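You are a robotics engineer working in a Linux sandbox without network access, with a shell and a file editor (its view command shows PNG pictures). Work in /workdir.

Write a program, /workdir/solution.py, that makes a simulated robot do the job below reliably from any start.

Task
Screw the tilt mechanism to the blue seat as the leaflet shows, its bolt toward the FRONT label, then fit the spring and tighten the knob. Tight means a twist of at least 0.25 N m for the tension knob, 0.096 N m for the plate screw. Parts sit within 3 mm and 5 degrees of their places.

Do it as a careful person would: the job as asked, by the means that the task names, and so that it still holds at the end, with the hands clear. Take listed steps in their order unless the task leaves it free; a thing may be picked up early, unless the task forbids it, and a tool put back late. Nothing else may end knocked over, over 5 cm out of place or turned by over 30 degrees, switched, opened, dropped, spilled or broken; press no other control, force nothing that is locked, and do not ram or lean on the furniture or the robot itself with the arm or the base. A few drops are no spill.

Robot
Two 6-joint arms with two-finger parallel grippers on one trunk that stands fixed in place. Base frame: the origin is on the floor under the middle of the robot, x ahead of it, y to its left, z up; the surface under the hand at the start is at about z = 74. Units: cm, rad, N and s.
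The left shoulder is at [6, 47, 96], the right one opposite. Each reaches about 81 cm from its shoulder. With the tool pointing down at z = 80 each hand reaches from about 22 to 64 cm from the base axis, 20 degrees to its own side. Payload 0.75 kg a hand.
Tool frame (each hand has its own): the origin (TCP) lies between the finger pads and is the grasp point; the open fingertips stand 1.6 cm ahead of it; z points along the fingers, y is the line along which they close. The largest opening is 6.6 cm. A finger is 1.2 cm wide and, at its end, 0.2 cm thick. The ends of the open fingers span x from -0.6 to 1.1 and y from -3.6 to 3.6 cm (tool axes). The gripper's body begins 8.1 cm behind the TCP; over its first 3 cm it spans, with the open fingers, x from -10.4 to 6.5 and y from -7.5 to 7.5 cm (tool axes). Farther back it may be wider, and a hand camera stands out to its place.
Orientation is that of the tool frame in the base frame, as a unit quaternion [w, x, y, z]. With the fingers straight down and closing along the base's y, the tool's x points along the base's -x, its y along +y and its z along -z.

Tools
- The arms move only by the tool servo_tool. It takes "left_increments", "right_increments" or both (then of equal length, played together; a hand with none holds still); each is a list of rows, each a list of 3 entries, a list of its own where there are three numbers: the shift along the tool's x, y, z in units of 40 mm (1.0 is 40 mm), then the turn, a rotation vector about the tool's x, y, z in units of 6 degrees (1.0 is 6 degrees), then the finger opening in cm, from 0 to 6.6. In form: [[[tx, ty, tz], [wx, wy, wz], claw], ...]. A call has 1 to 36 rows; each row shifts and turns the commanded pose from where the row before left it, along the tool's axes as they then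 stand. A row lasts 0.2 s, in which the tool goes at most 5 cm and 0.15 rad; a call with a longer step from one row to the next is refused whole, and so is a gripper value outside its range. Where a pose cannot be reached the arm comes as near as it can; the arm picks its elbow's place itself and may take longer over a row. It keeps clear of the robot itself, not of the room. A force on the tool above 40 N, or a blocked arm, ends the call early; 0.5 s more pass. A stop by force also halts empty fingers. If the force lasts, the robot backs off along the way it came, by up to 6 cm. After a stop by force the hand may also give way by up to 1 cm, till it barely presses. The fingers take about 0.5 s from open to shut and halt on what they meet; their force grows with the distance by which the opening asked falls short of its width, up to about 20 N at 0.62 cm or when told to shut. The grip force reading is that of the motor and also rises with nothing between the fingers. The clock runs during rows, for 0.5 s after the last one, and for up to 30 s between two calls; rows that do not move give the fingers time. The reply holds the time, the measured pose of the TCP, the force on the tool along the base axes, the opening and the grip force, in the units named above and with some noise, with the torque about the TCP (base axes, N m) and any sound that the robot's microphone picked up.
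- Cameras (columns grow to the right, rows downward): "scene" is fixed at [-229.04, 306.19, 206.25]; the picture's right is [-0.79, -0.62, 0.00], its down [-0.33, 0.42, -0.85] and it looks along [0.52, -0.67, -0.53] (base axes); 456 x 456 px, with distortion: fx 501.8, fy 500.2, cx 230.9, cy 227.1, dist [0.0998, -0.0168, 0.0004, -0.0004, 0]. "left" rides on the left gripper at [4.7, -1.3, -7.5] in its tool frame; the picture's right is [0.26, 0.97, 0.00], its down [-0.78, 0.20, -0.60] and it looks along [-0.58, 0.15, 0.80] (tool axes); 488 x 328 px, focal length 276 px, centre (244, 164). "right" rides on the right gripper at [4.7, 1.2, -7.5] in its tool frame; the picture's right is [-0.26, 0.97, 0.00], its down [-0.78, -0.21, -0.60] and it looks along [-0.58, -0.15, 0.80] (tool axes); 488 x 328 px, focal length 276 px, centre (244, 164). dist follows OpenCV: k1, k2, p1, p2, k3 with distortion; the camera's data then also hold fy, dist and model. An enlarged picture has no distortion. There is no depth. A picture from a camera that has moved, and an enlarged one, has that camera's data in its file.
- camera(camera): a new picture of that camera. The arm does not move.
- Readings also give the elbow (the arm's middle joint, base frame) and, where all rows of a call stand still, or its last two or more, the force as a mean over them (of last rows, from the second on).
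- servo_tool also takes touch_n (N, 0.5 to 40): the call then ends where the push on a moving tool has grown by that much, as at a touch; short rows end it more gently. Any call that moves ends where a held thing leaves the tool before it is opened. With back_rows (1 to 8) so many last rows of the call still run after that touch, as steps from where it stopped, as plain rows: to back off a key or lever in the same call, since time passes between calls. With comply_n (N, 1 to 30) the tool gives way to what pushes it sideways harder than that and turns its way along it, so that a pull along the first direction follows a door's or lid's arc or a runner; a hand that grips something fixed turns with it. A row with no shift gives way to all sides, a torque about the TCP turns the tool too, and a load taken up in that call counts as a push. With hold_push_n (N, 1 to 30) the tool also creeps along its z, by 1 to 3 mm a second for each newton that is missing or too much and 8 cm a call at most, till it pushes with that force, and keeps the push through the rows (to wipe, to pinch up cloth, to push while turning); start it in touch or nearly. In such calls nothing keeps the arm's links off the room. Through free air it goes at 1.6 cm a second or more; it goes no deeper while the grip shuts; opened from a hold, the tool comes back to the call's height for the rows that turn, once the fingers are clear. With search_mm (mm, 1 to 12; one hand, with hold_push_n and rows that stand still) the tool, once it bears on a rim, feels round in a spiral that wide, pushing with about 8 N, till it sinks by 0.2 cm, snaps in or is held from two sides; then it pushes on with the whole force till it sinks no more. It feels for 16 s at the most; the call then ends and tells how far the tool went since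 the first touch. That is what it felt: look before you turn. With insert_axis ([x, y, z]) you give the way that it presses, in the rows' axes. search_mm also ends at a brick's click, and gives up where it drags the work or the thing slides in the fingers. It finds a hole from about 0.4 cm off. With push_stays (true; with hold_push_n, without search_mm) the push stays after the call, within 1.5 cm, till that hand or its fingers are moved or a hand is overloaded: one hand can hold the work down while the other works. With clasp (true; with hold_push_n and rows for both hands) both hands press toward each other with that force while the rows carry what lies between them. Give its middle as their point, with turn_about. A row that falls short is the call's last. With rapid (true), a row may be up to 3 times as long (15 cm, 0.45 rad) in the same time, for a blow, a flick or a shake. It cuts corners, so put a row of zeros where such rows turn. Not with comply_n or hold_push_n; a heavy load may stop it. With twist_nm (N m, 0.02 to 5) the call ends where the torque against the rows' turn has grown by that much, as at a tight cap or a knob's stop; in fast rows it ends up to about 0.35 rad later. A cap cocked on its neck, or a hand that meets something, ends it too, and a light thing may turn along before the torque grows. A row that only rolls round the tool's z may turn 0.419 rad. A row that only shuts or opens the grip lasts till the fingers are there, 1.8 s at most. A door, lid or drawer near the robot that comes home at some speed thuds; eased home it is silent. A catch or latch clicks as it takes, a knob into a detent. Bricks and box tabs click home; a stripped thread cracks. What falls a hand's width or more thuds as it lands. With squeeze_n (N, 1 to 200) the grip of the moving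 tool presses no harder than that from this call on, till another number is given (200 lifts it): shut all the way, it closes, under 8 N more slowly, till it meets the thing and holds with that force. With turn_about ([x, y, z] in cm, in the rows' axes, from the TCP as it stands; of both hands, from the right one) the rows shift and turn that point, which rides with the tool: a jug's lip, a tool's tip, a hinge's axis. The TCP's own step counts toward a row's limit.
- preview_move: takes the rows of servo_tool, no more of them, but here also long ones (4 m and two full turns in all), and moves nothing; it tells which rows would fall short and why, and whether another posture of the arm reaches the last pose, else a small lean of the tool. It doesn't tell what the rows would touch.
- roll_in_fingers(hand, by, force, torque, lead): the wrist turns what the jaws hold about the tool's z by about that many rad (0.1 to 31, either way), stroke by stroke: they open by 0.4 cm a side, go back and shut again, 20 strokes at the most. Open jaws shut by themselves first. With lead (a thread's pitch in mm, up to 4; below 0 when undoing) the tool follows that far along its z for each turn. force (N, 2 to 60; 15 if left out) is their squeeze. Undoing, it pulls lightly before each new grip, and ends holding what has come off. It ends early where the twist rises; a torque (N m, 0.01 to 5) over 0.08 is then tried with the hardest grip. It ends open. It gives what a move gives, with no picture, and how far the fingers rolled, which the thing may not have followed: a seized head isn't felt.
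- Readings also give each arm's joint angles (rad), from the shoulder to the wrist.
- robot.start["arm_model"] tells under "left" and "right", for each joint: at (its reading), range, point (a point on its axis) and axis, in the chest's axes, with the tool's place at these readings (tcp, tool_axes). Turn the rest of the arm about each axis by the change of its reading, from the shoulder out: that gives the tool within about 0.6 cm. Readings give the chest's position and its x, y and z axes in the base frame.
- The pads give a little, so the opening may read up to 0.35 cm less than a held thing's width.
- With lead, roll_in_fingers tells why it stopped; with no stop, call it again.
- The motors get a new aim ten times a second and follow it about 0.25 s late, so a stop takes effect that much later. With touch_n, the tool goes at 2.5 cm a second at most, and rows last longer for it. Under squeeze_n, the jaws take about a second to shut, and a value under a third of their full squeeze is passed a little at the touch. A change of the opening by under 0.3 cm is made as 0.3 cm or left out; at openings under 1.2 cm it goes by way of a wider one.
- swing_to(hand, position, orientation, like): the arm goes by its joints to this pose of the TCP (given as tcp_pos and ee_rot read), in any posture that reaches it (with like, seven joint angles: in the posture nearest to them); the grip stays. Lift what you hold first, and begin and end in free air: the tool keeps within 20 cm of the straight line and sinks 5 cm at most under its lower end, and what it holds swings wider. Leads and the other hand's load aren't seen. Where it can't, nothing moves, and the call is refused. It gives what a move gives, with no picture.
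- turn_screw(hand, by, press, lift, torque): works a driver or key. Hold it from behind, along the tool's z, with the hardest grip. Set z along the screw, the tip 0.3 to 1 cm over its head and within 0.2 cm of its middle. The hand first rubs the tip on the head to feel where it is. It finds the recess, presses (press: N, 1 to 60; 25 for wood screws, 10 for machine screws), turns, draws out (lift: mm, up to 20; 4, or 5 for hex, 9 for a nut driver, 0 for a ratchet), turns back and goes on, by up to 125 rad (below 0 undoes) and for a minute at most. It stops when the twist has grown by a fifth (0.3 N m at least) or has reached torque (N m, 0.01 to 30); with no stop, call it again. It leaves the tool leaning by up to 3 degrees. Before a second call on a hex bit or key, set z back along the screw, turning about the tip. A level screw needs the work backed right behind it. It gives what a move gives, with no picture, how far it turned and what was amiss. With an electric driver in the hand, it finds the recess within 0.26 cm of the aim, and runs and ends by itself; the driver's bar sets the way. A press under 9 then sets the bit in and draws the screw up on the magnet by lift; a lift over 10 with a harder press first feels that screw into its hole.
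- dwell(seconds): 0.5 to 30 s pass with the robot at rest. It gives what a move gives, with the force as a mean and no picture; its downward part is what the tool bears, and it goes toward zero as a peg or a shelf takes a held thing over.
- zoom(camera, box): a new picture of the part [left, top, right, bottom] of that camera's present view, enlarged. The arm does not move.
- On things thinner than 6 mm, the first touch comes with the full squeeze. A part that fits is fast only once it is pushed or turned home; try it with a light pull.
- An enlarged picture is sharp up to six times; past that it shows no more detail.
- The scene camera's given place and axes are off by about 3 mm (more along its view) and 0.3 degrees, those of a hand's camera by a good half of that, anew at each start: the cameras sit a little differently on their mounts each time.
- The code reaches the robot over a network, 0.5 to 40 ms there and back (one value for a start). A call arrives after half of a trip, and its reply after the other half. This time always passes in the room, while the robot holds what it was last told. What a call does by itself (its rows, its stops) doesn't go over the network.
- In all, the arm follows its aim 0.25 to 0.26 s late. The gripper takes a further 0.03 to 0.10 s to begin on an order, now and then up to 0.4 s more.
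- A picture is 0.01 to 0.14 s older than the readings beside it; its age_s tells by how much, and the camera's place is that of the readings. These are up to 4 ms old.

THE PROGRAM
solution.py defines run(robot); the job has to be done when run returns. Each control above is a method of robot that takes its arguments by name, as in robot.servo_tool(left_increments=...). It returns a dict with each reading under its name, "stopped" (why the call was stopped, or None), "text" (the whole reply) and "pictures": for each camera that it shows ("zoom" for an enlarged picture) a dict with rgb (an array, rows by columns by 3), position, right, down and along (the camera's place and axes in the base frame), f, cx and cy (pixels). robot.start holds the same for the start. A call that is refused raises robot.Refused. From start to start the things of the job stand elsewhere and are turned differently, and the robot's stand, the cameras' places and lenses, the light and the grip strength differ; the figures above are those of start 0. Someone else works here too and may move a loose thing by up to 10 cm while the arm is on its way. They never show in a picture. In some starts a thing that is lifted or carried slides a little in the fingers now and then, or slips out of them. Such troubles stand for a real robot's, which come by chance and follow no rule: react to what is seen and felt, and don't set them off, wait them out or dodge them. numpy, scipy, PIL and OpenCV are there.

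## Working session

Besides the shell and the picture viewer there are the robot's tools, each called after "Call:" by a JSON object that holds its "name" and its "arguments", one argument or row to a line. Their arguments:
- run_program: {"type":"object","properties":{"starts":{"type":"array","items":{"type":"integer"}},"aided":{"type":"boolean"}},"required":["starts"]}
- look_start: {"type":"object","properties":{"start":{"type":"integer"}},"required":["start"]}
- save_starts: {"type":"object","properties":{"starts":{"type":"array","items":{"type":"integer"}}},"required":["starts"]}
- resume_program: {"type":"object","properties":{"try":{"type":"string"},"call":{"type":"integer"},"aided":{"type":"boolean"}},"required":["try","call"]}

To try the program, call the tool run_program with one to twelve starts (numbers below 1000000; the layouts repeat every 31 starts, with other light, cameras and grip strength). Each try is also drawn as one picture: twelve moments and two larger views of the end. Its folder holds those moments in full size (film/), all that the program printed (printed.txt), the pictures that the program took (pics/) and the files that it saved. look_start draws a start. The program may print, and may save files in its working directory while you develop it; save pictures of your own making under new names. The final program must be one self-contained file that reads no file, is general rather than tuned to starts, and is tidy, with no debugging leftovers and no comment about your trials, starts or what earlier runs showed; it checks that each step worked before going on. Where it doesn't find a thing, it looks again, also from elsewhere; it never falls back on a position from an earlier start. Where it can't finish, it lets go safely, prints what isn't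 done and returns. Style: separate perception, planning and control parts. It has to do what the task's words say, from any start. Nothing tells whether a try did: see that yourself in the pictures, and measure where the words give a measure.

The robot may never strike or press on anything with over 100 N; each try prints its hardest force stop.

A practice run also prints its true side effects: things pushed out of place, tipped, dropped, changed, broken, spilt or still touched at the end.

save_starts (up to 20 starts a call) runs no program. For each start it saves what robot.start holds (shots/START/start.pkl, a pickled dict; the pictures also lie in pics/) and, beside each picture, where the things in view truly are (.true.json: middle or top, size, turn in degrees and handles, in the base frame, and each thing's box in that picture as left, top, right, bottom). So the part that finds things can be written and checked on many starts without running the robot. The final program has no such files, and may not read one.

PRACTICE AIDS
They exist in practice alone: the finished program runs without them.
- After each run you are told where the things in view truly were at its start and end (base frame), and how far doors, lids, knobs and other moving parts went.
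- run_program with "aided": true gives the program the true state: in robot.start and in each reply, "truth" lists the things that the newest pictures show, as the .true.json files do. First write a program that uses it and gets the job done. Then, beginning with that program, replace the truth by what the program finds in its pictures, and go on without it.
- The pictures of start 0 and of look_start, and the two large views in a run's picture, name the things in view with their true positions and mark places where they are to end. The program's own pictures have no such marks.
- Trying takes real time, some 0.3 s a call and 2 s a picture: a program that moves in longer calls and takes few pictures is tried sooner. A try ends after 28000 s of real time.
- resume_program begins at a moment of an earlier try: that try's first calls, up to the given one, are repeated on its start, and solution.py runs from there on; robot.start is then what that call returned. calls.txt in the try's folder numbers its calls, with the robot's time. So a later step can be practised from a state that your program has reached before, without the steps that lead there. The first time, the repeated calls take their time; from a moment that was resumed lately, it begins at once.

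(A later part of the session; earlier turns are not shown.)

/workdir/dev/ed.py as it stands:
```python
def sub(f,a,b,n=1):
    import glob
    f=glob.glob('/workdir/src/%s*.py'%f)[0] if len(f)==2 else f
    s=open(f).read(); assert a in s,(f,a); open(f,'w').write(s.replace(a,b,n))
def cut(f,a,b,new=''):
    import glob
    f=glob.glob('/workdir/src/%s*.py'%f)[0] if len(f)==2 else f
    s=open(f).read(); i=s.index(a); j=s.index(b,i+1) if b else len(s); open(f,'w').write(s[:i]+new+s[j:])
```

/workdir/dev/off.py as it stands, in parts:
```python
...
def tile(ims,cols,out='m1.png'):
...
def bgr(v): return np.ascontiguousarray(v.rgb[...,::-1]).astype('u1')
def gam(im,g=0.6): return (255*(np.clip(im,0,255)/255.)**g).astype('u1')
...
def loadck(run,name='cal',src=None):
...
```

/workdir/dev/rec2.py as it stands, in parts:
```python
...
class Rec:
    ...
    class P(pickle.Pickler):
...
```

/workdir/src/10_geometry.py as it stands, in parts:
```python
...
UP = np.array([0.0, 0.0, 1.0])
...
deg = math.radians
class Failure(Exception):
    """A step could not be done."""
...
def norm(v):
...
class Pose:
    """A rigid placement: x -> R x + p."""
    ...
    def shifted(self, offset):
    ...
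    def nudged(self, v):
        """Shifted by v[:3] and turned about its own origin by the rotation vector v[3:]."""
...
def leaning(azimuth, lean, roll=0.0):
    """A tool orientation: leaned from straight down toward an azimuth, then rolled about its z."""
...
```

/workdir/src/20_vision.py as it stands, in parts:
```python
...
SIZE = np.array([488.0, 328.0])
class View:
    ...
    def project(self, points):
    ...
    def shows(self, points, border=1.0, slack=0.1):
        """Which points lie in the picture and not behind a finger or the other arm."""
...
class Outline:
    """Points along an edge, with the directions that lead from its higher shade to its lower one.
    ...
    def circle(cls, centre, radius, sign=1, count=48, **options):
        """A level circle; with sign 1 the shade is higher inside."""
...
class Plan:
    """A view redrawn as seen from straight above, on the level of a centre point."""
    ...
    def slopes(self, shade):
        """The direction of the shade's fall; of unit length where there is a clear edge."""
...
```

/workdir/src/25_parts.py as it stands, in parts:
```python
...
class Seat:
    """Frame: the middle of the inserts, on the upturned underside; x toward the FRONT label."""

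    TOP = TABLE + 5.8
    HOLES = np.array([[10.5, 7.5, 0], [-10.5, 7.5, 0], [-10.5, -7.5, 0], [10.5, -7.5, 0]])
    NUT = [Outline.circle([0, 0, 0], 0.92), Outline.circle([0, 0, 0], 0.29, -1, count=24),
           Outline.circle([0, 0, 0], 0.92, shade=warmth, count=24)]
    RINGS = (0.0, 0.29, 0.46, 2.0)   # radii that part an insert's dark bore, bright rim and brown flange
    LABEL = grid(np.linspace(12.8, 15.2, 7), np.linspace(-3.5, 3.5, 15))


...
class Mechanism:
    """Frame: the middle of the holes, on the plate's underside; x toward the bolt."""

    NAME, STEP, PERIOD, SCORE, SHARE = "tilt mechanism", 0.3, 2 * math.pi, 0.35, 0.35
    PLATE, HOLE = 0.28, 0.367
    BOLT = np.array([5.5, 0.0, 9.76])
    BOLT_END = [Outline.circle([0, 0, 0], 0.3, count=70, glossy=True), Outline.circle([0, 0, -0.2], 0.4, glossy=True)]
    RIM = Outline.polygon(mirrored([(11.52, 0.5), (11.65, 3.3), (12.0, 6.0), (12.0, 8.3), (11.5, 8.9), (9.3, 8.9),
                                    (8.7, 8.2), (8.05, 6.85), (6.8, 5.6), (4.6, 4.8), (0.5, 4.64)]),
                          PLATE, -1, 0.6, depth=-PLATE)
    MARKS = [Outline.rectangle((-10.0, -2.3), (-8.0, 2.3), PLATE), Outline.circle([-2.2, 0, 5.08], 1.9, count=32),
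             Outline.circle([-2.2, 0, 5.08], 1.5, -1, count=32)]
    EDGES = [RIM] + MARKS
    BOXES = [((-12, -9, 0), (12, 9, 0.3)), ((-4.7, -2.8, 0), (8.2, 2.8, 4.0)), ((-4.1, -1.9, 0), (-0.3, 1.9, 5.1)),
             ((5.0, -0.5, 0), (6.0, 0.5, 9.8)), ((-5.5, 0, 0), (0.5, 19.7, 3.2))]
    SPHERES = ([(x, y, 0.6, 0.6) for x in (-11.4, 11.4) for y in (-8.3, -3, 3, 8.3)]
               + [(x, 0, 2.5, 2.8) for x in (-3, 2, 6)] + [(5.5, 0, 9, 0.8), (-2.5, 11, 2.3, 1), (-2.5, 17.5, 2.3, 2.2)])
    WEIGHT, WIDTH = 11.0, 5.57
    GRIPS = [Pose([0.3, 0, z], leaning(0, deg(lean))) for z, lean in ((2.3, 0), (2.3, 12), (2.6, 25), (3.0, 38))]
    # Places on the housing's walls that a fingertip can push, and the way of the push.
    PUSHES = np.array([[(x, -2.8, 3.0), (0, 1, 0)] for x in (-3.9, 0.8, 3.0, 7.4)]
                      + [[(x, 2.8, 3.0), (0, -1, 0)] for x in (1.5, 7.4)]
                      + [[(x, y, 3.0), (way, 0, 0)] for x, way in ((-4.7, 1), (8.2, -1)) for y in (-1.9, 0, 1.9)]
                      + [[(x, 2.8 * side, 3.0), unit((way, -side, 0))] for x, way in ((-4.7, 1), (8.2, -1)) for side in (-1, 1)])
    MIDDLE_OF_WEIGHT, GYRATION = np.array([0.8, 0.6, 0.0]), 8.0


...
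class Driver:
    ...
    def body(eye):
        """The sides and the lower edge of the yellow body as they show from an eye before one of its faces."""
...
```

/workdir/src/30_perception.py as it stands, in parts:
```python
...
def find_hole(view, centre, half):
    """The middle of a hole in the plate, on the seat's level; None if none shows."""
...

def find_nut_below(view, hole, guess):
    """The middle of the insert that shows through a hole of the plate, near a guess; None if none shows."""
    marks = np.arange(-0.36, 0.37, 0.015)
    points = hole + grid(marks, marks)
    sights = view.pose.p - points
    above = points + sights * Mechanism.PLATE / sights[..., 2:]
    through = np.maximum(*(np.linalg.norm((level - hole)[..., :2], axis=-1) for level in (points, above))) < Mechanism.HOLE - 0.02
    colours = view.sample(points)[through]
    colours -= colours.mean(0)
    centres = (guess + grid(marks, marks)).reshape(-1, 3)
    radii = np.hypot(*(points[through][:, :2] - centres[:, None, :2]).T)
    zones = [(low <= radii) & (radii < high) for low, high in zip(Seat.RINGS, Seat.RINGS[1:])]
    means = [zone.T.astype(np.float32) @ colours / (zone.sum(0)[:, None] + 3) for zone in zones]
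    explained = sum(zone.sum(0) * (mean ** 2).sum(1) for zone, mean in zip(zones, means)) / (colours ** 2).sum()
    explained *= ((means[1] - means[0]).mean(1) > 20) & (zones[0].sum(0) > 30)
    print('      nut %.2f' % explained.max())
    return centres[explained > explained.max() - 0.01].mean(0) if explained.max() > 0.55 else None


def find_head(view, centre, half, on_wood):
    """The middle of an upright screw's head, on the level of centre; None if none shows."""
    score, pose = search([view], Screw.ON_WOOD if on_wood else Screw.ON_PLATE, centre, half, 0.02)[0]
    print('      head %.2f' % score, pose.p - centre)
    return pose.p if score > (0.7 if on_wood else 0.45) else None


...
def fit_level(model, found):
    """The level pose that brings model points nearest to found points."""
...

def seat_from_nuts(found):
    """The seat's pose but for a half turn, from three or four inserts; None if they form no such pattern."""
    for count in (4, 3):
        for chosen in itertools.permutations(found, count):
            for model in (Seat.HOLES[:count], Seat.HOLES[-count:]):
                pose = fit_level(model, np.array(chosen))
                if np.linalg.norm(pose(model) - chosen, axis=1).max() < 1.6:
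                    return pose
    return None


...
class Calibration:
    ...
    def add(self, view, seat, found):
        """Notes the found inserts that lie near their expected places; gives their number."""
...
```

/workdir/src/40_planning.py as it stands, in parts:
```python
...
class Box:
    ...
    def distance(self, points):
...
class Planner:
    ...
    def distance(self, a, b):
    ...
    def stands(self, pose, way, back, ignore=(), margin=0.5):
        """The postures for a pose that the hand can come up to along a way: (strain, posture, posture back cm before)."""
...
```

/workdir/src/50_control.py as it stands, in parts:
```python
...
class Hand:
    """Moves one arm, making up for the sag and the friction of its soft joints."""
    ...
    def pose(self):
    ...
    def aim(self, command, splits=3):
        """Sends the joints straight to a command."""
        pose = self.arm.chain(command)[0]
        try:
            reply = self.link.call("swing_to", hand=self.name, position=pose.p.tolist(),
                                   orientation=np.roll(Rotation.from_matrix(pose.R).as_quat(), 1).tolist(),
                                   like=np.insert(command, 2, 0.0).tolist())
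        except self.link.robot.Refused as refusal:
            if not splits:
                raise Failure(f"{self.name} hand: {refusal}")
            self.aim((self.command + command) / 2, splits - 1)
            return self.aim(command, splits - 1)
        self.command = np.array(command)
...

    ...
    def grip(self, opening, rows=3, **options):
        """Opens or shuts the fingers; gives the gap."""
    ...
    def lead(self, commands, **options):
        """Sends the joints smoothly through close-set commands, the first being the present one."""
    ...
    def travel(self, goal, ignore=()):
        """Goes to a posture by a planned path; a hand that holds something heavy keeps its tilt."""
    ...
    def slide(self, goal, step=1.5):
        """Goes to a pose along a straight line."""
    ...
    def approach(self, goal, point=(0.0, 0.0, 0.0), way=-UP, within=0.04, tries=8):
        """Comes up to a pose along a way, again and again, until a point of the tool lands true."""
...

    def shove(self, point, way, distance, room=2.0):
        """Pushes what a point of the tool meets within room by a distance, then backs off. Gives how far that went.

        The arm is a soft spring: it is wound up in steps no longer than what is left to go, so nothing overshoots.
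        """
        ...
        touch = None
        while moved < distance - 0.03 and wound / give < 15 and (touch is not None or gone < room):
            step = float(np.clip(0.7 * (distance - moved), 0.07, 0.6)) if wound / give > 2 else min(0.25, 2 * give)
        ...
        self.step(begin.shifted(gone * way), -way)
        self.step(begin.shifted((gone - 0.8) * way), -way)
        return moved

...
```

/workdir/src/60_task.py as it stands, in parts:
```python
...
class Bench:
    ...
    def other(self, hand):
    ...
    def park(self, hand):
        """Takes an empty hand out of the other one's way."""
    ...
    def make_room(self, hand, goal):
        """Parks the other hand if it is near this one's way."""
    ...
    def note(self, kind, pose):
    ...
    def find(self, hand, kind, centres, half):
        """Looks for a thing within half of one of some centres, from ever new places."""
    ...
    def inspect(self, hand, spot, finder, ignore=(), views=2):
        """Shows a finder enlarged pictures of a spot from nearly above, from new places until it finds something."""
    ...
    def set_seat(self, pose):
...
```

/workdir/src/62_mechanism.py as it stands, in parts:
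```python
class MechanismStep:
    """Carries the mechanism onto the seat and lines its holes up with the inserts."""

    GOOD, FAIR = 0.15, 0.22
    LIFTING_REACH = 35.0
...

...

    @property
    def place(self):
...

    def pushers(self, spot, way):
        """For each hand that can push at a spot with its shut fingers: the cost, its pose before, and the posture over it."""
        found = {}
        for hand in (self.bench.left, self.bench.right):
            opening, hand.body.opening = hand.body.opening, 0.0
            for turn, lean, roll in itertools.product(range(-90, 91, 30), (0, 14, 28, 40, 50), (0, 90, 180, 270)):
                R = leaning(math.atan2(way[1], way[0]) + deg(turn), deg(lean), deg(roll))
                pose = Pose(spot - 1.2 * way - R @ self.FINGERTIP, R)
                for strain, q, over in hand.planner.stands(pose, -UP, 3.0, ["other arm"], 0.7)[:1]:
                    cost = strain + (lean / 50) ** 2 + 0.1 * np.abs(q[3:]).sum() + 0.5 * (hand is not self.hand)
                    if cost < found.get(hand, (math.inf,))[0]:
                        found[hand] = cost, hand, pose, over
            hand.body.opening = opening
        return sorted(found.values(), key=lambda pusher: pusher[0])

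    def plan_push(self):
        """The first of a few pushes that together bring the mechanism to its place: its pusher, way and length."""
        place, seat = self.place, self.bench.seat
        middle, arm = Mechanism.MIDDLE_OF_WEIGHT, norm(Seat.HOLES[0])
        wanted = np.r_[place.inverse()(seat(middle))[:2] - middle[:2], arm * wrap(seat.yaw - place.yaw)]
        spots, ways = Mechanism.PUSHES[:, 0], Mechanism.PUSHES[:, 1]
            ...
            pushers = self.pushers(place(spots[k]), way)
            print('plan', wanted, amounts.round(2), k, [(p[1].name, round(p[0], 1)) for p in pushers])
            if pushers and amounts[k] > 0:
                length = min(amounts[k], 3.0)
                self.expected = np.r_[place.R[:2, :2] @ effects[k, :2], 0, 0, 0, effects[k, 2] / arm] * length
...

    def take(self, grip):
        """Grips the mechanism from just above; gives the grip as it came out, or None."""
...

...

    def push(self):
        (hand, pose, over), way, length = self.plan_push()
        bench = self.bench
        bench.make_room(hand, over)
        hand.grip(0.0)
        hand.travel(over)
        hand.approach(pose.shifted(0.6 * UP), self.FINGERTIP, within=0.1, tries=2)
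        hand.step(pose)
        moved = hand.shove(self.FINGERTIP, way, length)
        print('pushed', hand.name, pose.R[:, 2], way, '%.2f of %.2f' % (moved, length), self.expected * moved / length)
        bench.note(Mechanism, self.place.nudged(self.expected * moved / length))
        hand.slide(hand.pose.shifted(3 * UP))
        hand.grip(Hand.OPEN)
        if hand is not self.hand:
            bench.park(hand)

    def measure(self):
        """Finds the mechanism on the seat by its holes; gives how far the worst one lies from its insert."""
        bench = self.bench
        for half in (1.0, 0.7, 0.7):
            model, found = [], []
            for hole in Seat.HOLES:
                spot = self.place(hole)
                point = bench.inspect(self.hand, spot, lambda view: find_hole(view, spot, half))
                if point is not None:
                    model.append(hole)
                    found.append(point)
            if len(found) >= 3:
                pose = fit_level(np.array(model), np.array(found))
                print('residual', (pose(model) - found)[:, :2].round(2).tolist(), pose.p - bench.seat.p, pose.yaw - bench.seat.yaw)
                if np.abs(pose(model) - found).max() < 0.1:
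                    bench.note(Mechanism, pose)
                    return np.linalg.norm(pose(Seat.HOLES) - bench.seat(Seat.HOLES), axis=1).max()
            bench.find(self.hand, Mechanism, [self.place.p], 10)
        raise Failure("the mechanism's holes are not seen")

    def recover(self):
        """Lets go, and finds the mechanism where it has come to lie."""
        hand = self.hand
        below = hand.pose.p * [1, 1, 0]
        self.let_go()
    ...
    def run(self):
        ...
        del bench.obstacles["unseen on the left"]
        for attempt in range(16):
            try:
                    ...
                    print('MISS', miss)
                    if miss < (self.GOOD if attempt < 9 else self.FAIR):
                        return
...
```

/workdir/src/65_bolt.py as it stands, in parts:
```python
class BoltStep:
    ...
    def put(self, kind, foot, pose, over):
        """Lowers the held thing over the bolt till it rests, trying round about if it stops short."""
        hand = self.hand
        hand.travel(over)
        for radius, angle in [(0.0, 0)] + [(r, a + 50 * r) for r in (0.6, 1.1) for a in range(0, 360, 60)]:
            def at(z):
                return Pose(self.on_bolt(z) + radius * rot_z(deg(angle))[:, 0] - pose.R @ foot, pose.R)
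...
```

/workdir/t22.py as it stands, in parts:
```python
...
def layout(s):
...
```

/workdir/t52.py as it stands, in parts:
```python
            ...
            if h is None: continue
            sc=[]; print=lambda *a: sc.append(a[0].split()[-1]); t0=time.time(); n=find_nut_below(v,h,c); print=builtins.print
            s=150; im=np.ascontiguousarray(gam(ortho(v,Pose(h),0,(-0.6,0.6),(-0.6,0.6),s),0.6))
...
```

View /workdir/m1.png

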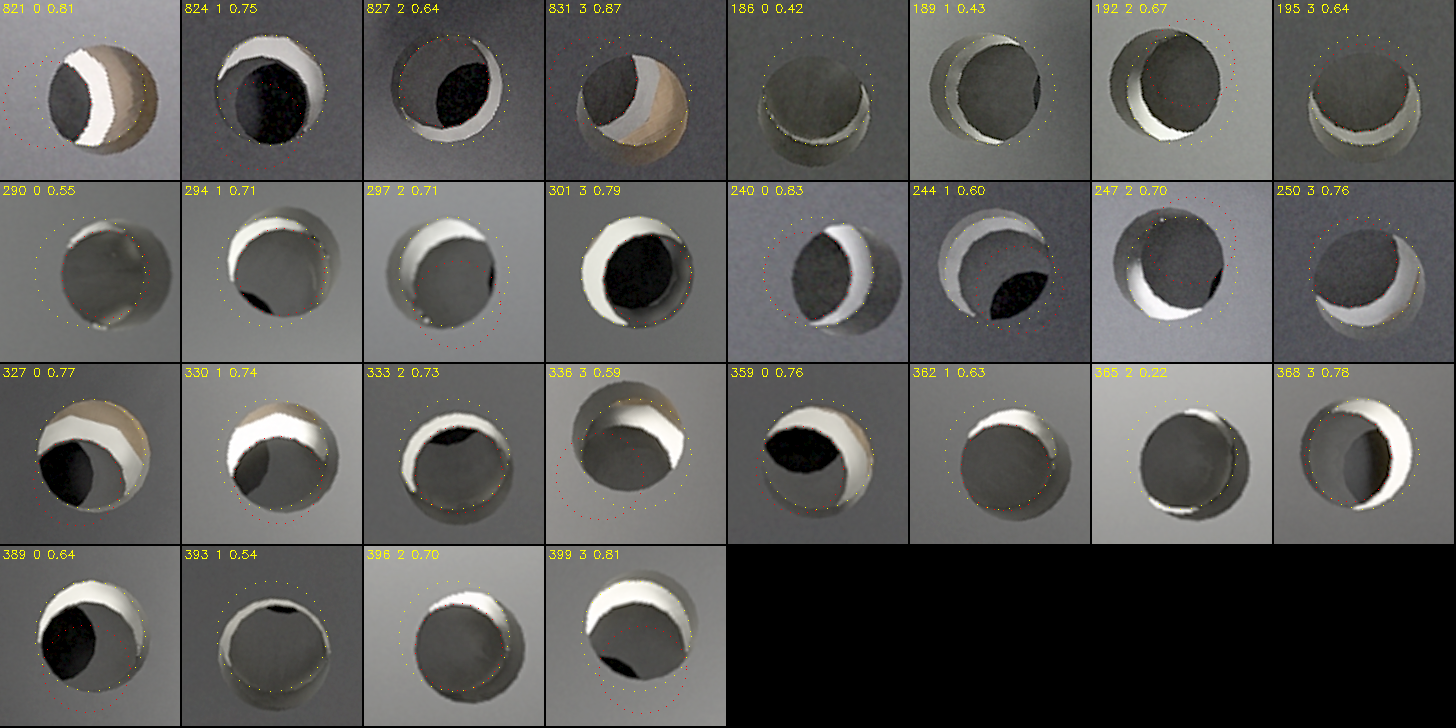

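```bash
cd /workdir && python - <<'E'
exec(open('dev/ed.py').read())
cut('30','def find_nut_below','def find_head(','''def find_nut_below(view, hole, half):
    """The middle of the insert that shows through a hole of the plate; None if none shows."""
    step, sight = 0.012, view.pose.p - hole
    plan, parallax = Plan(view, hole, half + 0.32, step), sight[:2] / sight[2]
    cells = np.arange(len(plan.seen)) - len(plan.seen) // 2
    spots = np.dstack(np.meshgrid(cells, cells)) * step
    for height in (0.0, Mechanism.PLATE):
        plan.seen &= np.linalg.norm(spots + height * parallax, axis=-1) < Mechanism.HOLE - 0.015
    spokes = Outline.circle([0, 0, 0], 1.0, count=150).outward[:, :2]
    rim, floor = Seat.BORE * spokes, Seat.BORE * spokes + Seat.BORE_DEPTH * parallax
    shown = np.linalg.norm(floor, axis=1) < Seat.BORE - 0.03
    places = np.round(np.vstack([rim, floor[shown]]) / step).astype(int) + 26
    score = 0
    for image, values in zip([*plan.slopes(brightness), plan.seen], [*-np.vstack([spokes, spokes[shown]]).T, -0.45]):
        kernel = np.zeros((53, 53), np.float32)
        np.add.at(kernel, (places[:, 1], places[:, 0]), values)
        score = score + cv2.filter2D(image.astype(np.float32), -1, kernel, borderType=cv2.BORDER_CONSTANT)
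    print('      nut %.1f' % score.max())
    return hole + np.r_[spots[score > 0.93 * score.max()].mean(0), 0] if score.max() > 6 else None


''')
cut('25','    RINGS =','    LABEL = grid','    BORE, BORE_DEPTH = 0.29, 1.0\n')
E
sed -i 's/find_nut_below(v,h,c)/find_nut_below(v,h,0.6)/' t51.py t52.py; python t52.py; python t51.py
```

```text
077_start3
150 ['20.8', '29.6', '27.1', '26.5'] rel [0.136 0.271] 0.0099 res 0.010 abs [0.034 0.442] 0.0132 miss 0.42 0.01s
196 ['24.4', '30.6', '17.9', '24.6'] rel [ 0.169 -0.303] 0.0004 res 0.008 abs [ 0.083 -0.221] 0.0025 miss 0.35 0.01s
243 ['19.7', '17.7', '21.4', '22.1'] rel [ 0.257 -0.079] 0.0119 res 0.022 abs [0.191 0.034] 0.0103 miss 0.42 0.01s
295 ['20.4', '23.9', '17.0', '23.2'] rel [0.232 0.004] 0.0106 res 0.017 abs [0.184 0.067] 0.0093 miss 0.35 0.01s
319 ['23.7', '28.4', '14.4', '25.3'] rel [0.191 0.085] 0.0088 res 0.269 abs [0.262 0.109] 0.0129 miss 0.32 0.01s
346 ['25.4', '22.8', '15.4', '16.4'] rel [0.158 0.043] 0.0130 res 0.227 abs [0.094 0.06 ] 0.0106 miss 0.33 0.01s
398 ['23.3', '20.1', '27.2', '14.5'] rel [0.281 0.11 ] 0.0170 res 0.183 abs [0.142 0.195] 0.0106 miss 0.52 0.01s
435 ['20.8', '10.6', '29.1', '19.7'] rel [ 0.258 -0.119] 0.0075 res 0.084 abs [ 0.218 -0.105] 0.0005 miss 0.38 0.01s
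457 ['22.1', '31.7', '16.0', '24.0'] rel [ 0.291 -0.152] 0.0042 res 0.015 abs [ 0.229 -0.034] 0.0061 miss 0.38 0.01s
515 ['26.0', '17.3', '17.1', '17.3'] rel [0.124 0.056] 0.0085 res 0.227 abs [0.161 0.154] 0.0036 miss 0.25 0.01s
559 ['28.3', '30.9', '48.7', '28.5'] rel [0.202 0.022] 0.0033 res 0.026 abs [0.173 0.075] 0.0032 miss 0.24 0.01s
582 ['28.3', '23.3', '18.3', '30.1'] rel [0.22  0.067] -0.0006 res 0.133 abs [0.158 0.184] 0.0072 miss 0.24 0.01s
674 ['24.6', '21.2', '31.3', '11.0'] rel [ 0.195 -0.124] 0.0040 res 0.245 abs [0.251 0.022] 0.0056 miss 0.28 0.01s
725 ['25.8', '10.6', '18.5', '12.1'] rel [ 0.118 -0.152] 0.0163 res 0.253 abs [ 0.116 -0.083] 0.0102 miss 0.40 0.01s
780 ['21.6', '24.0', '15.5', '21.9'] rel [ 0.203 -0.082] 0.0118 res 0.021 abs [ 0.116 -0.053] 0.0120 miss 0.37 0.01s
831 ['28.1', '23.1', '5.3', '28.0'] rel [0.157 0.015] 0.0108 res 0.010 abs [0.056 0.135] 0.0075 miss 0.29 0.01s
873 ['26.5', '39.7', '18.8', '15.0'] rel [ 0.201 -0.172] 0.0057 res 0.012 abs [ 0.12 -0.06] 0.0044 miss 0.34 0.01s
077_start22
156 ['29.7', '26.7', '19.8', '16.5'] rel [-0.068 -0.13 ] 0.0097 res 0.160 abs [-0.045 -0.109] 0.0064 miss 0.26 0.01s
195 ['29.7', '9.1', '8.7', '8.3'] rel [-0.12   0.003] 0.0088 res 0.298 abs [-0.019  0.   ] 0.0036 miss 0.22 0.01s
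077_start1
301 ['27.7', '24.0', '15.8', '58.2'] rel [-0.069  0.024] -0.0035 res 0.017 abs [-0.034  0.023] -0.0020 miss 0.12 0.01s
077_start20
174 ['38.4', '19.0', '29.1', '32.5'] rel [ 0.03  -0.108] 0.0080 res 0.036 abs [ 0.023 -0.139] 0.0107 miss 0.20 0.01s
208 ['38.0', '57.4', '20.8', '33.1'] rel [ 0.021 -0.097] 0.0082 res 0.031 abs [ 0.03  -0.109] 0.0111 miss 0.19 0.01s
250 ['36.5', '15.5', '22.1', '24.9'] rel [-0.026  0.054] 0.0104 res 0.165 abs [ 0.041 -0.015] 0.0078 miss 0.19 0.01s
077_start2
336 ['18.5', '18.2', '13.7', '12.7'] rel [0.07  0.124] -0.0083 res 0.116 abs [0.056 0.15 ] -0.0102 miss 0.25 0.01s
368 ['21.1', '32.8', '5.4', '7.8'] rel [-0.029  0.1  ] 0.0002 res 0.121 abs [0.135 0.052] -0.0077 miss 0.11 0.01s
399 ['13.9', '7.6', '32.2', '20.4'] rel [ 0.151 -0.045] 0.0063 res 0.257 abs [0.045 0.064] -0.0010 miss 0.24 0.01s
```

View /workdir/m1.png

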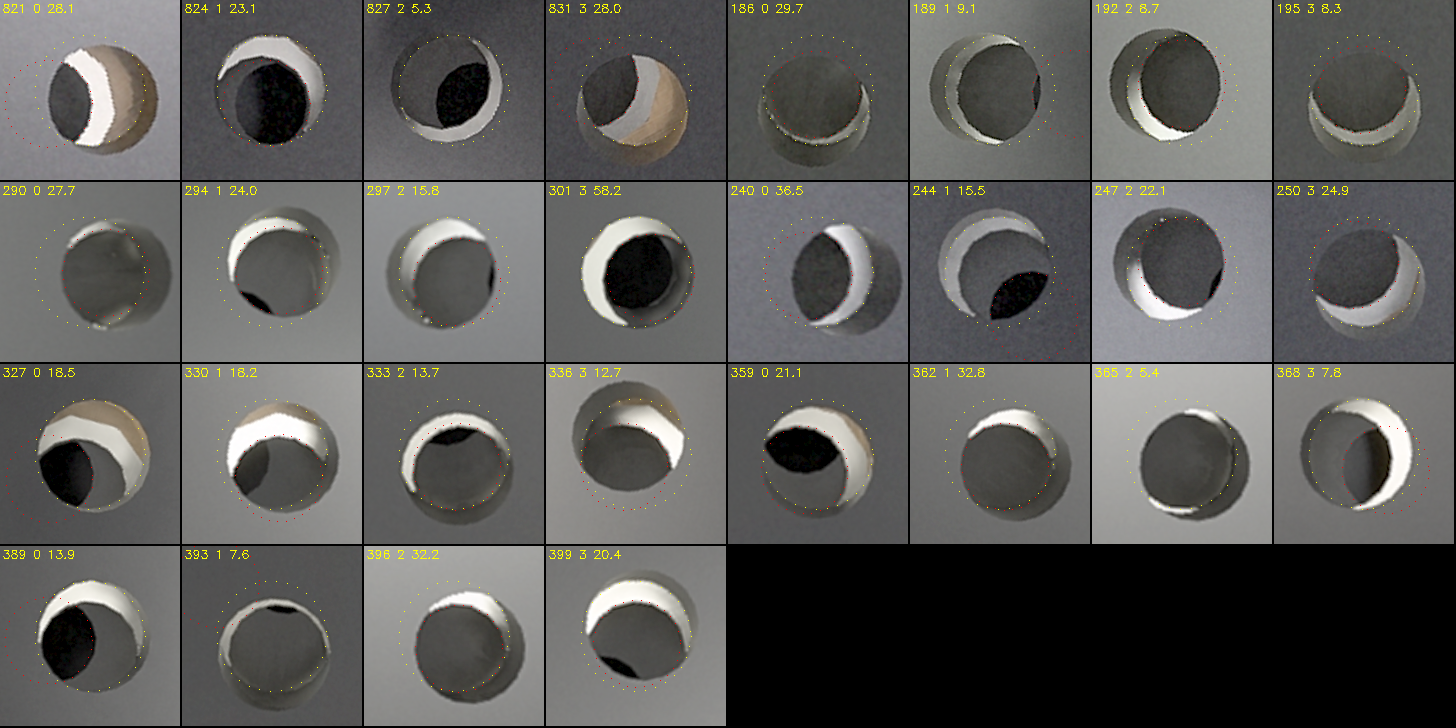

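```bash
cd /workdir && cat > t53.py <<'E'
exec(open('dev/off.py').read())
import builtins
D=[]
for run,lo,hi in (('077_start3',135,900),('077_start22',120,200),('077_start1',260,302),('077_start20',120,252),('077_start2',300,400)):
    J,V,L=loadck('runs/'+run,'cal'); rows=[]
    for i,v in V.items():
        if lo<i<hi and v.f>400:
            k=np.argmin([norm(v.project(h)-SIZE/2) for h in J.seat(Seat.HOLES)])
            c=J.seat(Seat.HOLES[k]); h=find_hole(v,c,1.0)
            if h is None: continue
            if k==0: rows=[]
            rows.append((k,v,h))
            if k==3 and len(rows)==4: D.append((run,i,J.seat,rows))
pickle.dump(0,open('/tmp/x','wb'))
def ev(show=False):
    global print
    sc=[]; res=[]
    for run,i,seat,rows in D:
        s=[]; print=lambda *a: s.append(float(a[0].split()[-1])); N=[find_nut_below(v,h,0.6) for k,v,h in rows]; print=builtins.print
        ok=[(k,h-n) for (k,v,h),n in zip(rows,N) if n is not None]; sc+=s
        if len(ok)<2: res.append(9); continue
        M=Seat.HOLES[[k for k,_ in ok]]; F=seat(M)+[o for _,o in ok]; P=fit_level(M,F); res.append(np.abs(P(M)-F).max())
        if show: print(run,i,s,(P.p-seat.p)[:2],'%.4f res %.3f'%(P.yaw-seat.yaw,res[-1]))
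    return '%.1f min %.1f med %.3f bad %d'%(np.mean(sc),min(sc),np.median(res),sum(r>0.05 for r in res))
if len(sys.argv)>1: print(ev(True))
else:
  for b in (0.28,0.29,0.3):
    for d in (1.2,1.35,1.45,1.55,1.65,1.8):
        Seat.BORE,Seat.BORE_DEPTH=b,d; print(b,d,ev())
E
python t53.py
```

```text
0.28 1.2 27.5 min 5.8 med 0.021 bad 7
0.28 1.35 30.9 min 9.2 med 0.020 bad 6
0.28 1.45 32.5 min 9.2 med 0.021 bad 4
0.28 1.55 31.8 min 8.6 med 0.024 bad 2
0.28 1.65 30.8 min 7.2 med 0.028 bad 8
0.28 1.8 29.3 min 9.2 med 0.024 bad 7
0.29 1.2 27.3 min 7.4 med 0.029 bad 7
0.29 1.35 33.3 min 9.1 med 0.019 bad 4
0.29 1.45 35.8 min 19.7 med 0.016 bad 2
0.29 1.55 35.8 min 19.7 med 0.018 bad 1
0.29 1.65 34.2 min 9.1 med 0.020 bad 3
0.29 1.8 32.3 min 9.5 med 0.020 bad 3
0.3 1.2 26.2 min 9.9 med 0.024 bad 6
0.3 1.35 33.5 min 18.5 med 0.017 bad 2
0.3 1.45 37.1 min 19.1 med 0.016 bad 1
0.3 1.55 37.6 min 19.1 med 0.014 bad 1
0.3 1.65 36.0 min 16.7 med 0.015 bad 1
0.3 1.8 34.0 min 9.9 med 0.015 bad 3
```

```bash
cd /workdir && sed -i 's/BORE, BORE_DEPTH = 0.29, 1.0/BORE, BORE_DEPTH = 0.3, 1.52/' src/25_parts.py && python t53.py 1 | tail -14; sed -i 's/(0.28,0.29,0.3)/(0.3,0.31)/; s/(1.2,1.35,1.45,1.55,1.65,1.8)/(1.5,1.55)/' t53.py; python t53.py
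```

```text
077_start3 725 [25.4, 56.4, 31.8, 22.7] [ 0.223 -0.124] 0.0117 res 0.009
077_start3 780 [21.6, 61.6, 31.3, 21.1] [ 0.213 -0.092] 0.0118 res 0.016
077_start3 831 [27.8, 51.0, 45.5, 26.7] [0.178 0.016] 0.0100 res 0.018
077_start3 873 [25.8, 53.3, 33.6, 25.9] [ 0.213 -0.184] 0.0055 res 0.011
077_start22 156 [36.6, 49.3, 50.3, 36.5] [-0.034 -0.082] 0.0044 res 0.010
077_start22 195 [37.5, 47.5, 39.1, 39.1] [ 0.005 -0.011] 0.0020 res 0.024
077_start1 301 [29.1, 51.3, 43.7, 67.2] [-0.068  0.037] -0.0030 res 0.021
077_start20 174 [36.7, 65.2, 28.1, 31.1] [ 0.02  -0.123] 0.0088 res 0.012
077_start20 208 [35.8, 62.5, 30.7, 31.9] [ 0.022 -0.102] 0.0088 res 0.016
077_start20 250 [36.2, 40.1, 39.0, 39.8] [ 0.024 -0.021] 0.0052 res 0.014
077_start2 336 [53.3, 49.0, 49.0, 28.0] [0.017 0.153] -0.0058 res 0.020
077_start2 368 [62.8, 43.9, 34.5, 56.5] [0.046 0.069] -0.0061 res 0.028
077_start2 399 [51.6, 33.7, 46.1, 54.0] [-0.019  0.079] -0.0016 res 0.019
37.7 min 19.1 med 0.015 bad 1
0.3 1.5 37.6 min 19.1 med 0.015 bad 1
0.3 1.55 37.6 min 19.1 med 0.014 bad 1
0.31 1.5 37.1 min 18.4 med 0.015 bad 1
0.31 1.55 37.2 min 18.4 med 0.015 bad 1
```

```bash
cd /workdir && python - <<'E'
exec(open('dev/ed.py').read())
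sub('30',"    print('      nut %.1f' % score.max())\n","")
sub('30',"score.max() > 6 else","score.max() > 14 else")
sub('62','''            for turn, lean, roll in itertools.product(range(-90, 91, 30), (0, 14, 28, 40, 50), (0, 90, 180, 270)):
                R = leaning(math.atan2(way[1], way[0]) + deg(turn), deg(lean), deg(roll))
                pose = Pose(spot - 1.2 * way - R @ self.FINGERTIP, R)
                for strain, q, over in hand.planner.stands(pose, -UP, 3.0, ["other arm"], 0.7)[:1]:
                    cost = strain + (lean / 50) ** 2 + 0.1 * np.abs(q[3:]).sum() + 0.5 * (hand is not self.hand)
''','''            for turn, lean, roll in itertools.product(range(-135, 136, 15), (0, 14, 28, 40, 50), (0, 90, 180, 270)):
                R = leaning(math.atan2(way[1], way[0]) + deg(turn), deg(lean), deg(roll))
                overhang = max(0.0, R[:, 2] @ way / R[2, 2])
                pose = Pose(spot - (1.2 + overhang) * way - R @ self.FINGERTIP, R)
                for strain, q, over in hand.planner.stands(pose, -UP, 3.0, ["other arm"], 0.7)[:1] if overhang < 0.65 else ():
                    cost = strain + (lean / 50) ** 2 + 2 * overhang + 0.1 * np.abs(q[3:]).sum() + 0.3 * (hand is not self.hand)
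''')
E
cat > t54.py <<'E'
exec(open('t22.py').read().split("if __name__")[0])
for s in (1,19,29,3,25,10,2,13,8):
    B,g=layout(s); 
    for k in B.UNSEEN: del B.obstacles[k]
    B.note(Mechanism,B.seat); M=MechanismStep(B); t0=time.time(); out=[]
    for k,(spot,way) in enumerate(Mechanism.PUSHES):
        p=M.pushers(B.seat(spot),B.seat.R@way)
        out.append('%d:%s%.1f'%(k,p[0][1].name[0],p[0][0]) if p else '%d:--'%k)
    print(s,B.seat.p[:2],' '.join(out),'%.1f'%(time.time()-t0))
E
python t54.py
```

```text
1 [60.9  6.3] 0:l0.4 1:l0.4 2:l0.6 3:l0.8 4:-- 5:-- 6:l0.4 7:l0.4 8:l0.5 9:r1.0 10:r1.2 11:r1.7 12:l0.3 13:l0.8 14:r1.0 15:r2.0 4.2
19 [57.7  4.4] 0:l0.2 1:l0.4 2:l0.4 3:r0.7 4:-- 5:r3.9 6:l0.2 7:l0.4 8:l0.4 9:r0.7 10:r1.0 11:r1.0 12:l0.2 13:l0.4 14:r0.7 15:r1.5 5.6
29 [57.8  6.2] 0:l0.2 1:l0.4 2:l0.4 3:l0.7 4:-- 5:r3.8 6:l0.2 7:l0.4 8:l0.4 9:r0.7 10:r1.0 11:r1.1 12:l0.2 13:l0.4 14:r0.7 15:r1.6 5.7
3 [56.9  4.7] 0:l0.2 1:l0.4 2:l0.4 3:r0.7 4:-- 5:r2.9 6:l0.2 7:l0.4 8:l0.4 9:r0.7 10:r0.7 11:r1.0 12:l0.2 13:l0.4 14:r0.7 15:r1.0 6.1
25 [57.1  0.2] 0:l0.4 1:l0.5 2:r0.7 3:r0.5 4:-- 5:r2.3 6:l0.4 7:l0.4 8:l0.6 9:r0.5 10:r0.7 11:r0.7 12:l0.4 13:l0.7 14:r0.5 15:r0.9 5.9
10 [52.8  0. ] 0:l0.2 1:l0.4 2:l0.4 3:r0.5 4:-- 5:r1.2 6:l0.2 7:l0.3 8:l0.4 9:r0.5 10:r0.5 11:r0.5 12:l0.2 13:l0.4 14:r0.5 15:r0.7 9.0
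2 [52.2  5. ] 0:r2.6 1:l2.8 2:l2.0 3:l0.4 4:l0.2 5:l0.2 6:r0.9 7:r0.7 8:r0.7 9:l0.2 10:l0.2 11:l0.2 12:r1.0 13:l0.4 14:l0.2 15:l0.1 9.0
13 [52.8  0.7] 0:l0.2 1:l0.4 2:l0.4 3:r0.5 4:-- 5:r1.6 6:l0.2 7:l0.2 8:l0.4 9:r0.5 10:r0.5 11:r0.7 12:l0.2 13:l0.4 14:r0.5 15:r0.7 9.0
8 [41.3 -1.5] 0:l0.1 1:l0.2 2:l0.2 3:l0.4 4:r0.6 5:r0.5 6:l0.1 7:l0.2 8:l0.2 9:r0.4 10:r0.5 11:r0.4 12:l0.1 13:l0.2 14:r0.4 15:r0.4 16.7
```

```bash
cd /workdir && python - <<'E'
exec(open('dev/ed.py').read())
sub('25',"((-5.5, 0, 0), (0.5, 19.7, 3.2))]","((-3.4, 0, 0), (-1.6, 13, 3.2)), ((-5.5, 12, 0), (0.5, 19.7, 3.2))]")
sub('25',"for x in (1.5, 7.4)]","for x in (0.8, 3.0, 7.4)]")
E
sed -i 's/(1,19,29,3,25,10,2,13,8)/(1,19,3,25,10)/' t54.py; python t54.py; python - <<'E'
exec(open('/workdir/dev/off.py').read())
J,V,L=loadck('runs/077_start3','cal')
ims=[]
for i,v in V.items():
    if 100<i<128 and v.f<400 and len(ims)<4: ims.append(gam(bgr(v),0.6))
tile(ims,2)
E
```

```text
1 [60.9  6.3] 0:l0.4 1:l0.4 2:l0.6 3:l0.8 4:-- 5:-- 6:-- 7:l0.4 8:l0.4 9:l0.5 10:r1.0 11:r1.2 12:r1.7 13:l0.3 14:l0.8 15:r1.0 16:r2.0 4.3
19 [57.7  4.4] 0:l0.2 1:l0.4 2:l0.4 3:r0.7 4:-- 5:-- 6:r3.9 7:l0.2 8:l0.4 9:l0.4 10:r0.7 11:r1.0 12:r1.0 13:l0.2 14:l0.4 15:r0.7 16:r1.5 5.8
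3 [56.9  4.7] 0:l0.2 1:l0.4 2:l0.4 3:r0.7 4:-- 5:-- 6:r2.9 7:l0.2 8:l0.4 9:l0.4 10:r0.7 11:r0.7 12:r1.0 13:l0.2 14:l0.4 15:r0.7 16:r1.0 6.2
25 [57.1  0.2] 0:l0.4 1:l0.5 2:r0.7 3:r0.5 4:-- 5:-- 6:r2.3 7:l0.4 8:l0.4 9:l0.6 10:r0.5 11:r0.7 12:r0.7 13:l0.4 14:l0.7 15:r0.5 16:r0.9 6.0
10 [52.8  0. ] 0:l0.2 1:l0.4 2:l0.4 3:r0.5 4:-- 5:-- 6:r1.2 7:l0.2 8:l0.3 9:l0.4 10:r0.5 11:r0.5 12:r0.5 13:l0.2 14:l0.4 15:r0.5 16:r0.7 9.1
```

View /workdir/m1.png

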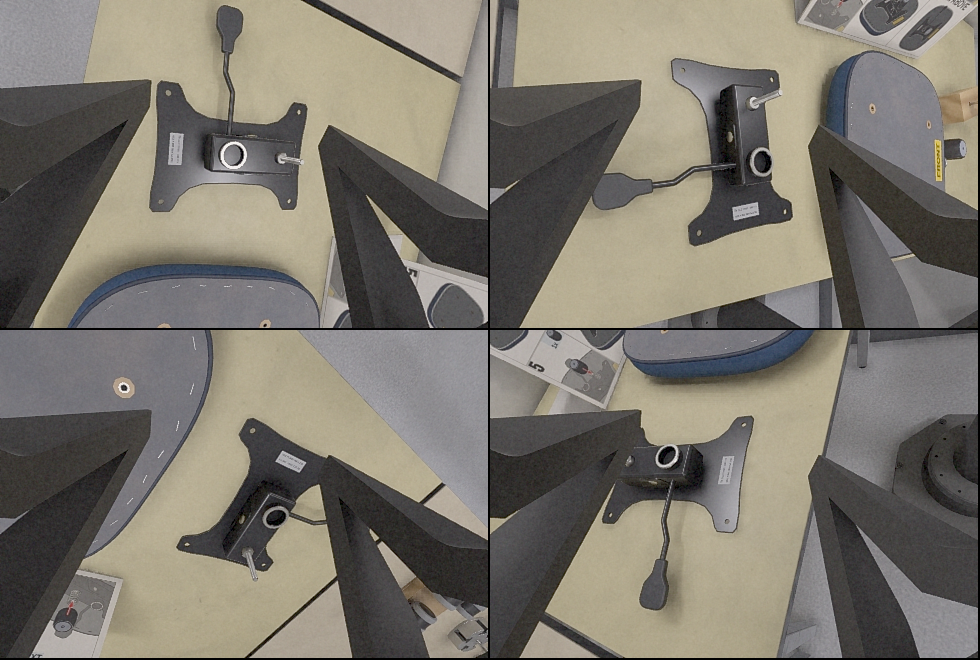

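```bash
cd /workdir && python - <<'E'
exec(open('dev/ed.py').read())
sub('25',"for x in (0.8, 3.0, 7.4)]","for x in (0.3, 3.0, 7.4)]")
cut('62','    def pushers(','    def plan_push','''    def pushers(self, spot, way):
        """The ways to push at a spot with shut fingers, or with the left hand astride the housing; the cheapest first."""
        found = []
        for hand in (self.bench.left, self.bench.right):
            opening, hand.body.opening = hand.body.opening, 0.0
            for turn, lean, roll in itertools.product(range(-120, 121, 30), (0, 14, 28, 40, 50), (0, 90, 180, 270)):
                R = leaning(math.atan2(way[1], way[0]) + deg(turn), deg(lean), deg(roll))
                overhang = max(0.0, R[:, 2] @ way / R[2, 2])
                pose = Pose(spot - (1.2 + overhang) * way - R @ self.FINGERTIP, R)
                for strain, q, over in hand.planner.stands(pose, -UP, 3.0, ["other arm"], 0.7)[:1]:
                    cost = strain + (lean / 50) ** 2 + 2 * overhang + 0.1 * np.abs(q[3:]).sum()
                    found.append((cost + 0.3 * (hand is not self.hand), hand, pose, over, 0.0))
            hand.body.opening = opening
        for pose in (self.place @ grip for grip in Mechanism.GRIPS):
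            if norm(np.cross(spot - pose.p, way)[2]) < 0.1 and abs(way @ pose.R[:, 1]) > 0.99:
                for strain, q, over in self.hand.planner.stands(pose, -UP, 6.0, [Mechanism.NAME, "other arm"])[:1]:
                    found.append((strain + 2 + pose.R[2, 2], self.hand, pose, over, Hand.OPEN))
        return sorted(found, key=lambda pusher: pusher[0])

''')
sub('62',"[(p[1].name, round(p[0], 1)) for p in pushers])","[(p[1].name, round(p[0], 1), p[4]) for p in pushers[:1]])")
sub('62',"length = min(amounts[k], 3.0)","length = min(amounts[k] * (0.8 if way[0] > 0.5 else 1.0), 3.0)")
sub('62','''        hand = self.hand
        hand.approach((self.place @ grip).shifted(2.5 * UP), within=0.05, tries=4)
        hand.slide(self.place @ grip, 0.6)
''','''        hand = self.hand
        self.straddle(self.place @ grip)
''')
sub('62','''    def take(self, grip):''','''    def straddle(self, pose):
        self.hand.approach(pose.shifted(4.0 * UP), within=0.05, tries=4)
        self.hand.slide(pose, 0.6)

    def take(self, grip):''')
cut('62','    def push(self)','    def recover','''    def push(self):
        (hand, pose, over, opening), way, length = self.plan_push()
        bench = self.bench
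        bench.make_room(hand, over)
        hand.grip(opening)
        hand.travel(over)
        if opening:
            self.straddle(pose)
            moved = hand.shove(pose.R.T @ way * -opening / 2, way, length, 0.45)
        else:
            hand.approach(pose.shifted(0.6 * UP), self.FINGERTIP, within=0.1, tries=2)
            hand.step(pose)
            moved = hand.shove(self.FINGERTIP, way, length, 0.8)
        print('pushed', hand.name, pose.R[:, 2], way, '%.2f of %.2f' % (moved, length), self.expected * moved / length)
        bench.note(Mechanism, self.place.nudged(self.expected * moved / length))
        hand.slide(hand.pose.shifted(4.5 * UP))
        hand.grip(Hand.OPEN)
        if hand is not self.hand:
            bench.park(hand)

    def sight(self, half):
        """For the holes that show: their places in the model, where they lie, and where the inserts below them lie."""
        found = []
        for hole in Seat.HOLES:
            spot = self.place(hole)
            seen = self.bench.inspect(self.hand, spot, lambda view: find_hole_and_nut(view, spot, half))
            if seen is not None:
                found.append((hole, *seen))
        return np.array(found).reshape(-1, 3, 3).transpose(1, 0, 2)

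    def measure(self):
        """Finds the mechanism on the seat by its holes; gives how far the worst one lies from its insert."""
        bench = self.bench
        for half in (1.0, 0.7, 0.7, 1.0):
            model, holes, nuts = self.sight(half)
            pose = fit_some(model, holes, 0.2)
            if pose is None:
                bench.find(self.hand, Mechanism, [self.place.p], 10)
                continue
            bench.note(Mechanism, pose)
            seat = fit_some(model, nuts, 0.2)
            if seat is not None and apart(seat, bench.seat) > 0.35:
                bench.set_seat(seat)
            pose = fit_some(model, bench.seat(model) + holes - nuts, 0.05)
            print('measure', self.place.p - bench.seat.p, pose and (pose.p - bench.seat.p, round(pose.yaw - bench.seat.yaw, 4)))
            if pose is not None:
                bench.note(Mechanism, pose)
            if pose is not None or apart(self.place, bench.seat) > 0.45:
                return apart(self.place, bench.seat)
        raise Failure("the mechanism's holes and the inserts are not seen")

''')
sub('62',"GOOD, FAIR = 0.15, 0.22","GOOD, FAIR = 0.13, 0.18")
sub('62',"for attempt in range(16):","for attempt in range(24):")
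sub('62',"attempt < 9 else","attempt < 14 else")
sub('30','def find_head(','''def find_hole_and_nut(view, centre, half):
    """A hole of the plate and the insert below it (nan if that is hidden); None if no hole shows."""
    hole = find_hole(view, centre, half)
    nut = None if hole is None else find_nut_below(view, hole, 0.6)
    return None if hole is None else (hole, np.full(3, np.nan) if nut is None else nut)


def find_head(''')
sub('30','def seat_from_nuts','''def fit_some(model, found, slack):
    """The level pose that brings four or three model points within slack of found ones; None if there is none."""
    known = np.flatnonzero(np.isfinite(found).all(1))
    for count in (4, 3):
        fits = [(fit_level(model[some], found[some]), some) for some in map(list, itertools.combinations(known, count))]
        miss, pose = min(((np.abs(pose(model[some]) - found[some]).max(), pose) for pose, some in fits),
                         key=lambda fit: fit[0], default=(math.inf, None))
        if miss < slack:
            return pose
    return None


def apart(one, other):
    """How far the four holes lie from each other, at worst, in two poses."""
    return np.linalg.norm(one(Seat.HOLES) - other(Seat.HOLES), axis=1).max()


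def seat_from_nuts''')
# control
sub('50','''        except self.link.robot.Refused as refusal:
            if not splits:
                raise Failure(f"{self.name} hand: {refusal}")
''','''        except self.link.robot.Refused:
            if not splits or self.planner.distance(command, self.command) < 4:
                return self.lead([self.command, command])
''')
sub('50','''def shove(self, point, way, distance, room=2.0):
        """Pushes what a point of the tool meets within room by a distance, then backs off. Gives how far that went.
''','''def shove(self, point, way, distance, back):
        """Pushes what a point of the tool meets close by over a distance, then backs off. Gives how far that went.
''')
sub('50',"gone < room)","gone < 2.2)")
sub('50',"(gone - 0.8) * way","(gone - back) * way")
E
grep -n "gone" src/50_control.py | head; grep -v shove runs/077_start22/o.txt | cut -c1-170 | sed -n 8,60p
```

```text
256:        wound = gone = moved = 0.0
258:        while moved < distance - 0.03 and wound / give < 15 and (touch is not None or gone < 2.2):
260:            q = self.posture(begin.shifted((gone + step) * way))
262:            went = (self.pose(point) - begin(point)) @ way - gone
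263:            gone, wound = gone + went, wound + step - went
264:            touch = None if wound < max(0.7 * give, 0.14) else gone if touch is None else touch
265:            moved = 0.0 if touch is None or wound / give < 2 else gone - touch - 0.04
266:            print('      shove F %.1f step %.2f went %.3f moved %.2f' % (wound / give, step, went, moved), (self.pose(point) - begin(point) - gone * way).round(2))
267:        self.step(begin.shifted(gone * way), -way)
268:        self.step(begin.shifted((gone - back) * way), -way)
#176 pushed right [ 0.  0. -1.] [0.091 0.996 0.   ] 0.09 of 0.12 [ 0.008  0.083  0.     0.     0.    -0.003]
#195 residual [[-0.01, 0.0], [-0.01, -0.01], [0.0, 0.0], [0.02, 0.0]] [-0.021  0.006  0.   ] 0.0032359645899160405
#195 MISS 0.061808283693234635
#196 checkpoint mech call 196 t 231.9 cpu 19
#224 checkpoint right call 224 t 267.2 cpu 24
#224 [99.   0.2  0.1  0.4] [ 0.1 99.   0.4  0.1] 3 [1, 0, 2, 3]
#227       head 0.96 [-0.02  0.04  0.  ]
#227 bring right 3 [-0.229 -0.122 -0.966] [-0.162 -0.202 -0.966]
#237 at [ 0.008 -0.009  0.01 ]
#238 gap 0.99 [-0.009 -0.019 -0.031]
#252    sink 3 True hole-nut [ 0.011 -0.021] [-0.032 -0.029  0.54 ] [-0.03   0.006 -0.663]
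#260       head 0.87 [0.   0.02 0.  ]
#260 stands 3 [ 34.635 -11.233  81.1  ]
#262 bring left 1 [ 0.2   -0.407 -0.891] [ 0.346 -0.294 -0.891]
#271 at [-0.052 -0.018 -0.044]
#272 gap 0.99 [-0.034  0.018 -0.092]
#284    sink 1 True hole-nut [-0.052  0.033] [-0.006 -0.014  0.636] [ 0.007  0.012 -0.583]
#292       head 0.83 [0.   0.02 0.  ]
#292 stands 1 [51.614  8.202 81.1  ]
#299       head 0.96 [-0.08 -0.04  0.  ]
#299 bring right 0 [ 0.  0. -1.] [ 0.  0. -1.]
#310 at [-0.071 -0.029 -0.034]
#311 gap 0.99 [-0.098 -0.036 -0.093]
#324    sink 0 True hole-nut [0.016 0.027] [-0.045 -0.029  0.554] [-0.099  0.028 -0.775]
#329 stands 0 None
#333       head 0.97 [-0.16 -0.12  0.  ]
#333 bring right 0 [ 0.  0. -1.] [ 0.  0. -1.]
#343 at [-0.011  0.037  0.042]
#344 gap 0.99 [-0.057  0.039 -0.003]
#361    sink 0 False hole-nut [0.016 0.027] [-0.104 -0.481 -0.017] [ 0.019 -0.399 -0.194]
#372    sink 0 False hole-nut [0.016 0.027] [-0.063  0.079  0.548] [0.029 0.1   0.098]
#384    sink 0 False hole-nut [0.016 0.027] [-0.008 -0.019  0.585] [ 0.056  0.064 -0.175]
#392    sink 0 False hole-nut [0.016 0.027] [0.001 0.006 0.539] [ 0.039  0.071 -0.182]
#398    sink 0 False hole-nut [0.016 0.027] [-0.019 -0.046  0.573] [ 0.031  0.031 -0.161]
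#408    sink 0 False hole-nut [0.016 0.027] [0.006 0.032 0.536] [ 0.077  0.136 -0.161]
#416    sink 0 False hole-nut [0.016 0.027] [ 0.027 -0.024  0.606] [ 0.11   0.076 -0.173]
#422    sink 0 False hole-nut [0.016 0.027] [0.01  0.035 0.546] [ 0.014  0.101 -0.168]
#428    sink 0 False hole-nut [0.016 0.027] [ 0.032 -0.017  0.618] [ 0.036  0.021 -0.149]
#434    sink 0 False hole-nut [0.016 0.027] [-0.011  0.004  0.595] [ 0.072  0.097 -0.178]
#440    sink 0 False hole-nut [0.016 0.027] [-0.04  -0.014  0.52 ] [ 0.065  0.094 -0.176]
#448    sink 0 False hole-nut [0.016 0.027] [-0.016 -0.034  0.652] [ 0.015  0.025 -0.174]
#454    sink 0 False hole-nut [0.016 0.027] [ 0.026 -0.023  0.538] [ 0.048  0.03  -0.156]
#456 Traceback (most recent call last):
  File "solution.py", line 2253, in guarded
    try: body(rb,restore(rb) if 'CKPT' in globals() else Bench(rb))
         ~~~~^^^^^^^^^^^^^^^^^^^^^^^^^^^^^^^^^^^^^^^^^^^^^^^^^^^^^^
  File "solution.py", line 2268, in body
    def body(rb,J): upto(rb,J)
                    ~~~~^^^^^^
  File "solution.py", line 2267, in upto
    f(); done.append(name); ckpt(rb,J,name)
    ~^^
  File "solution.py", line 2262, in <lambda>
```

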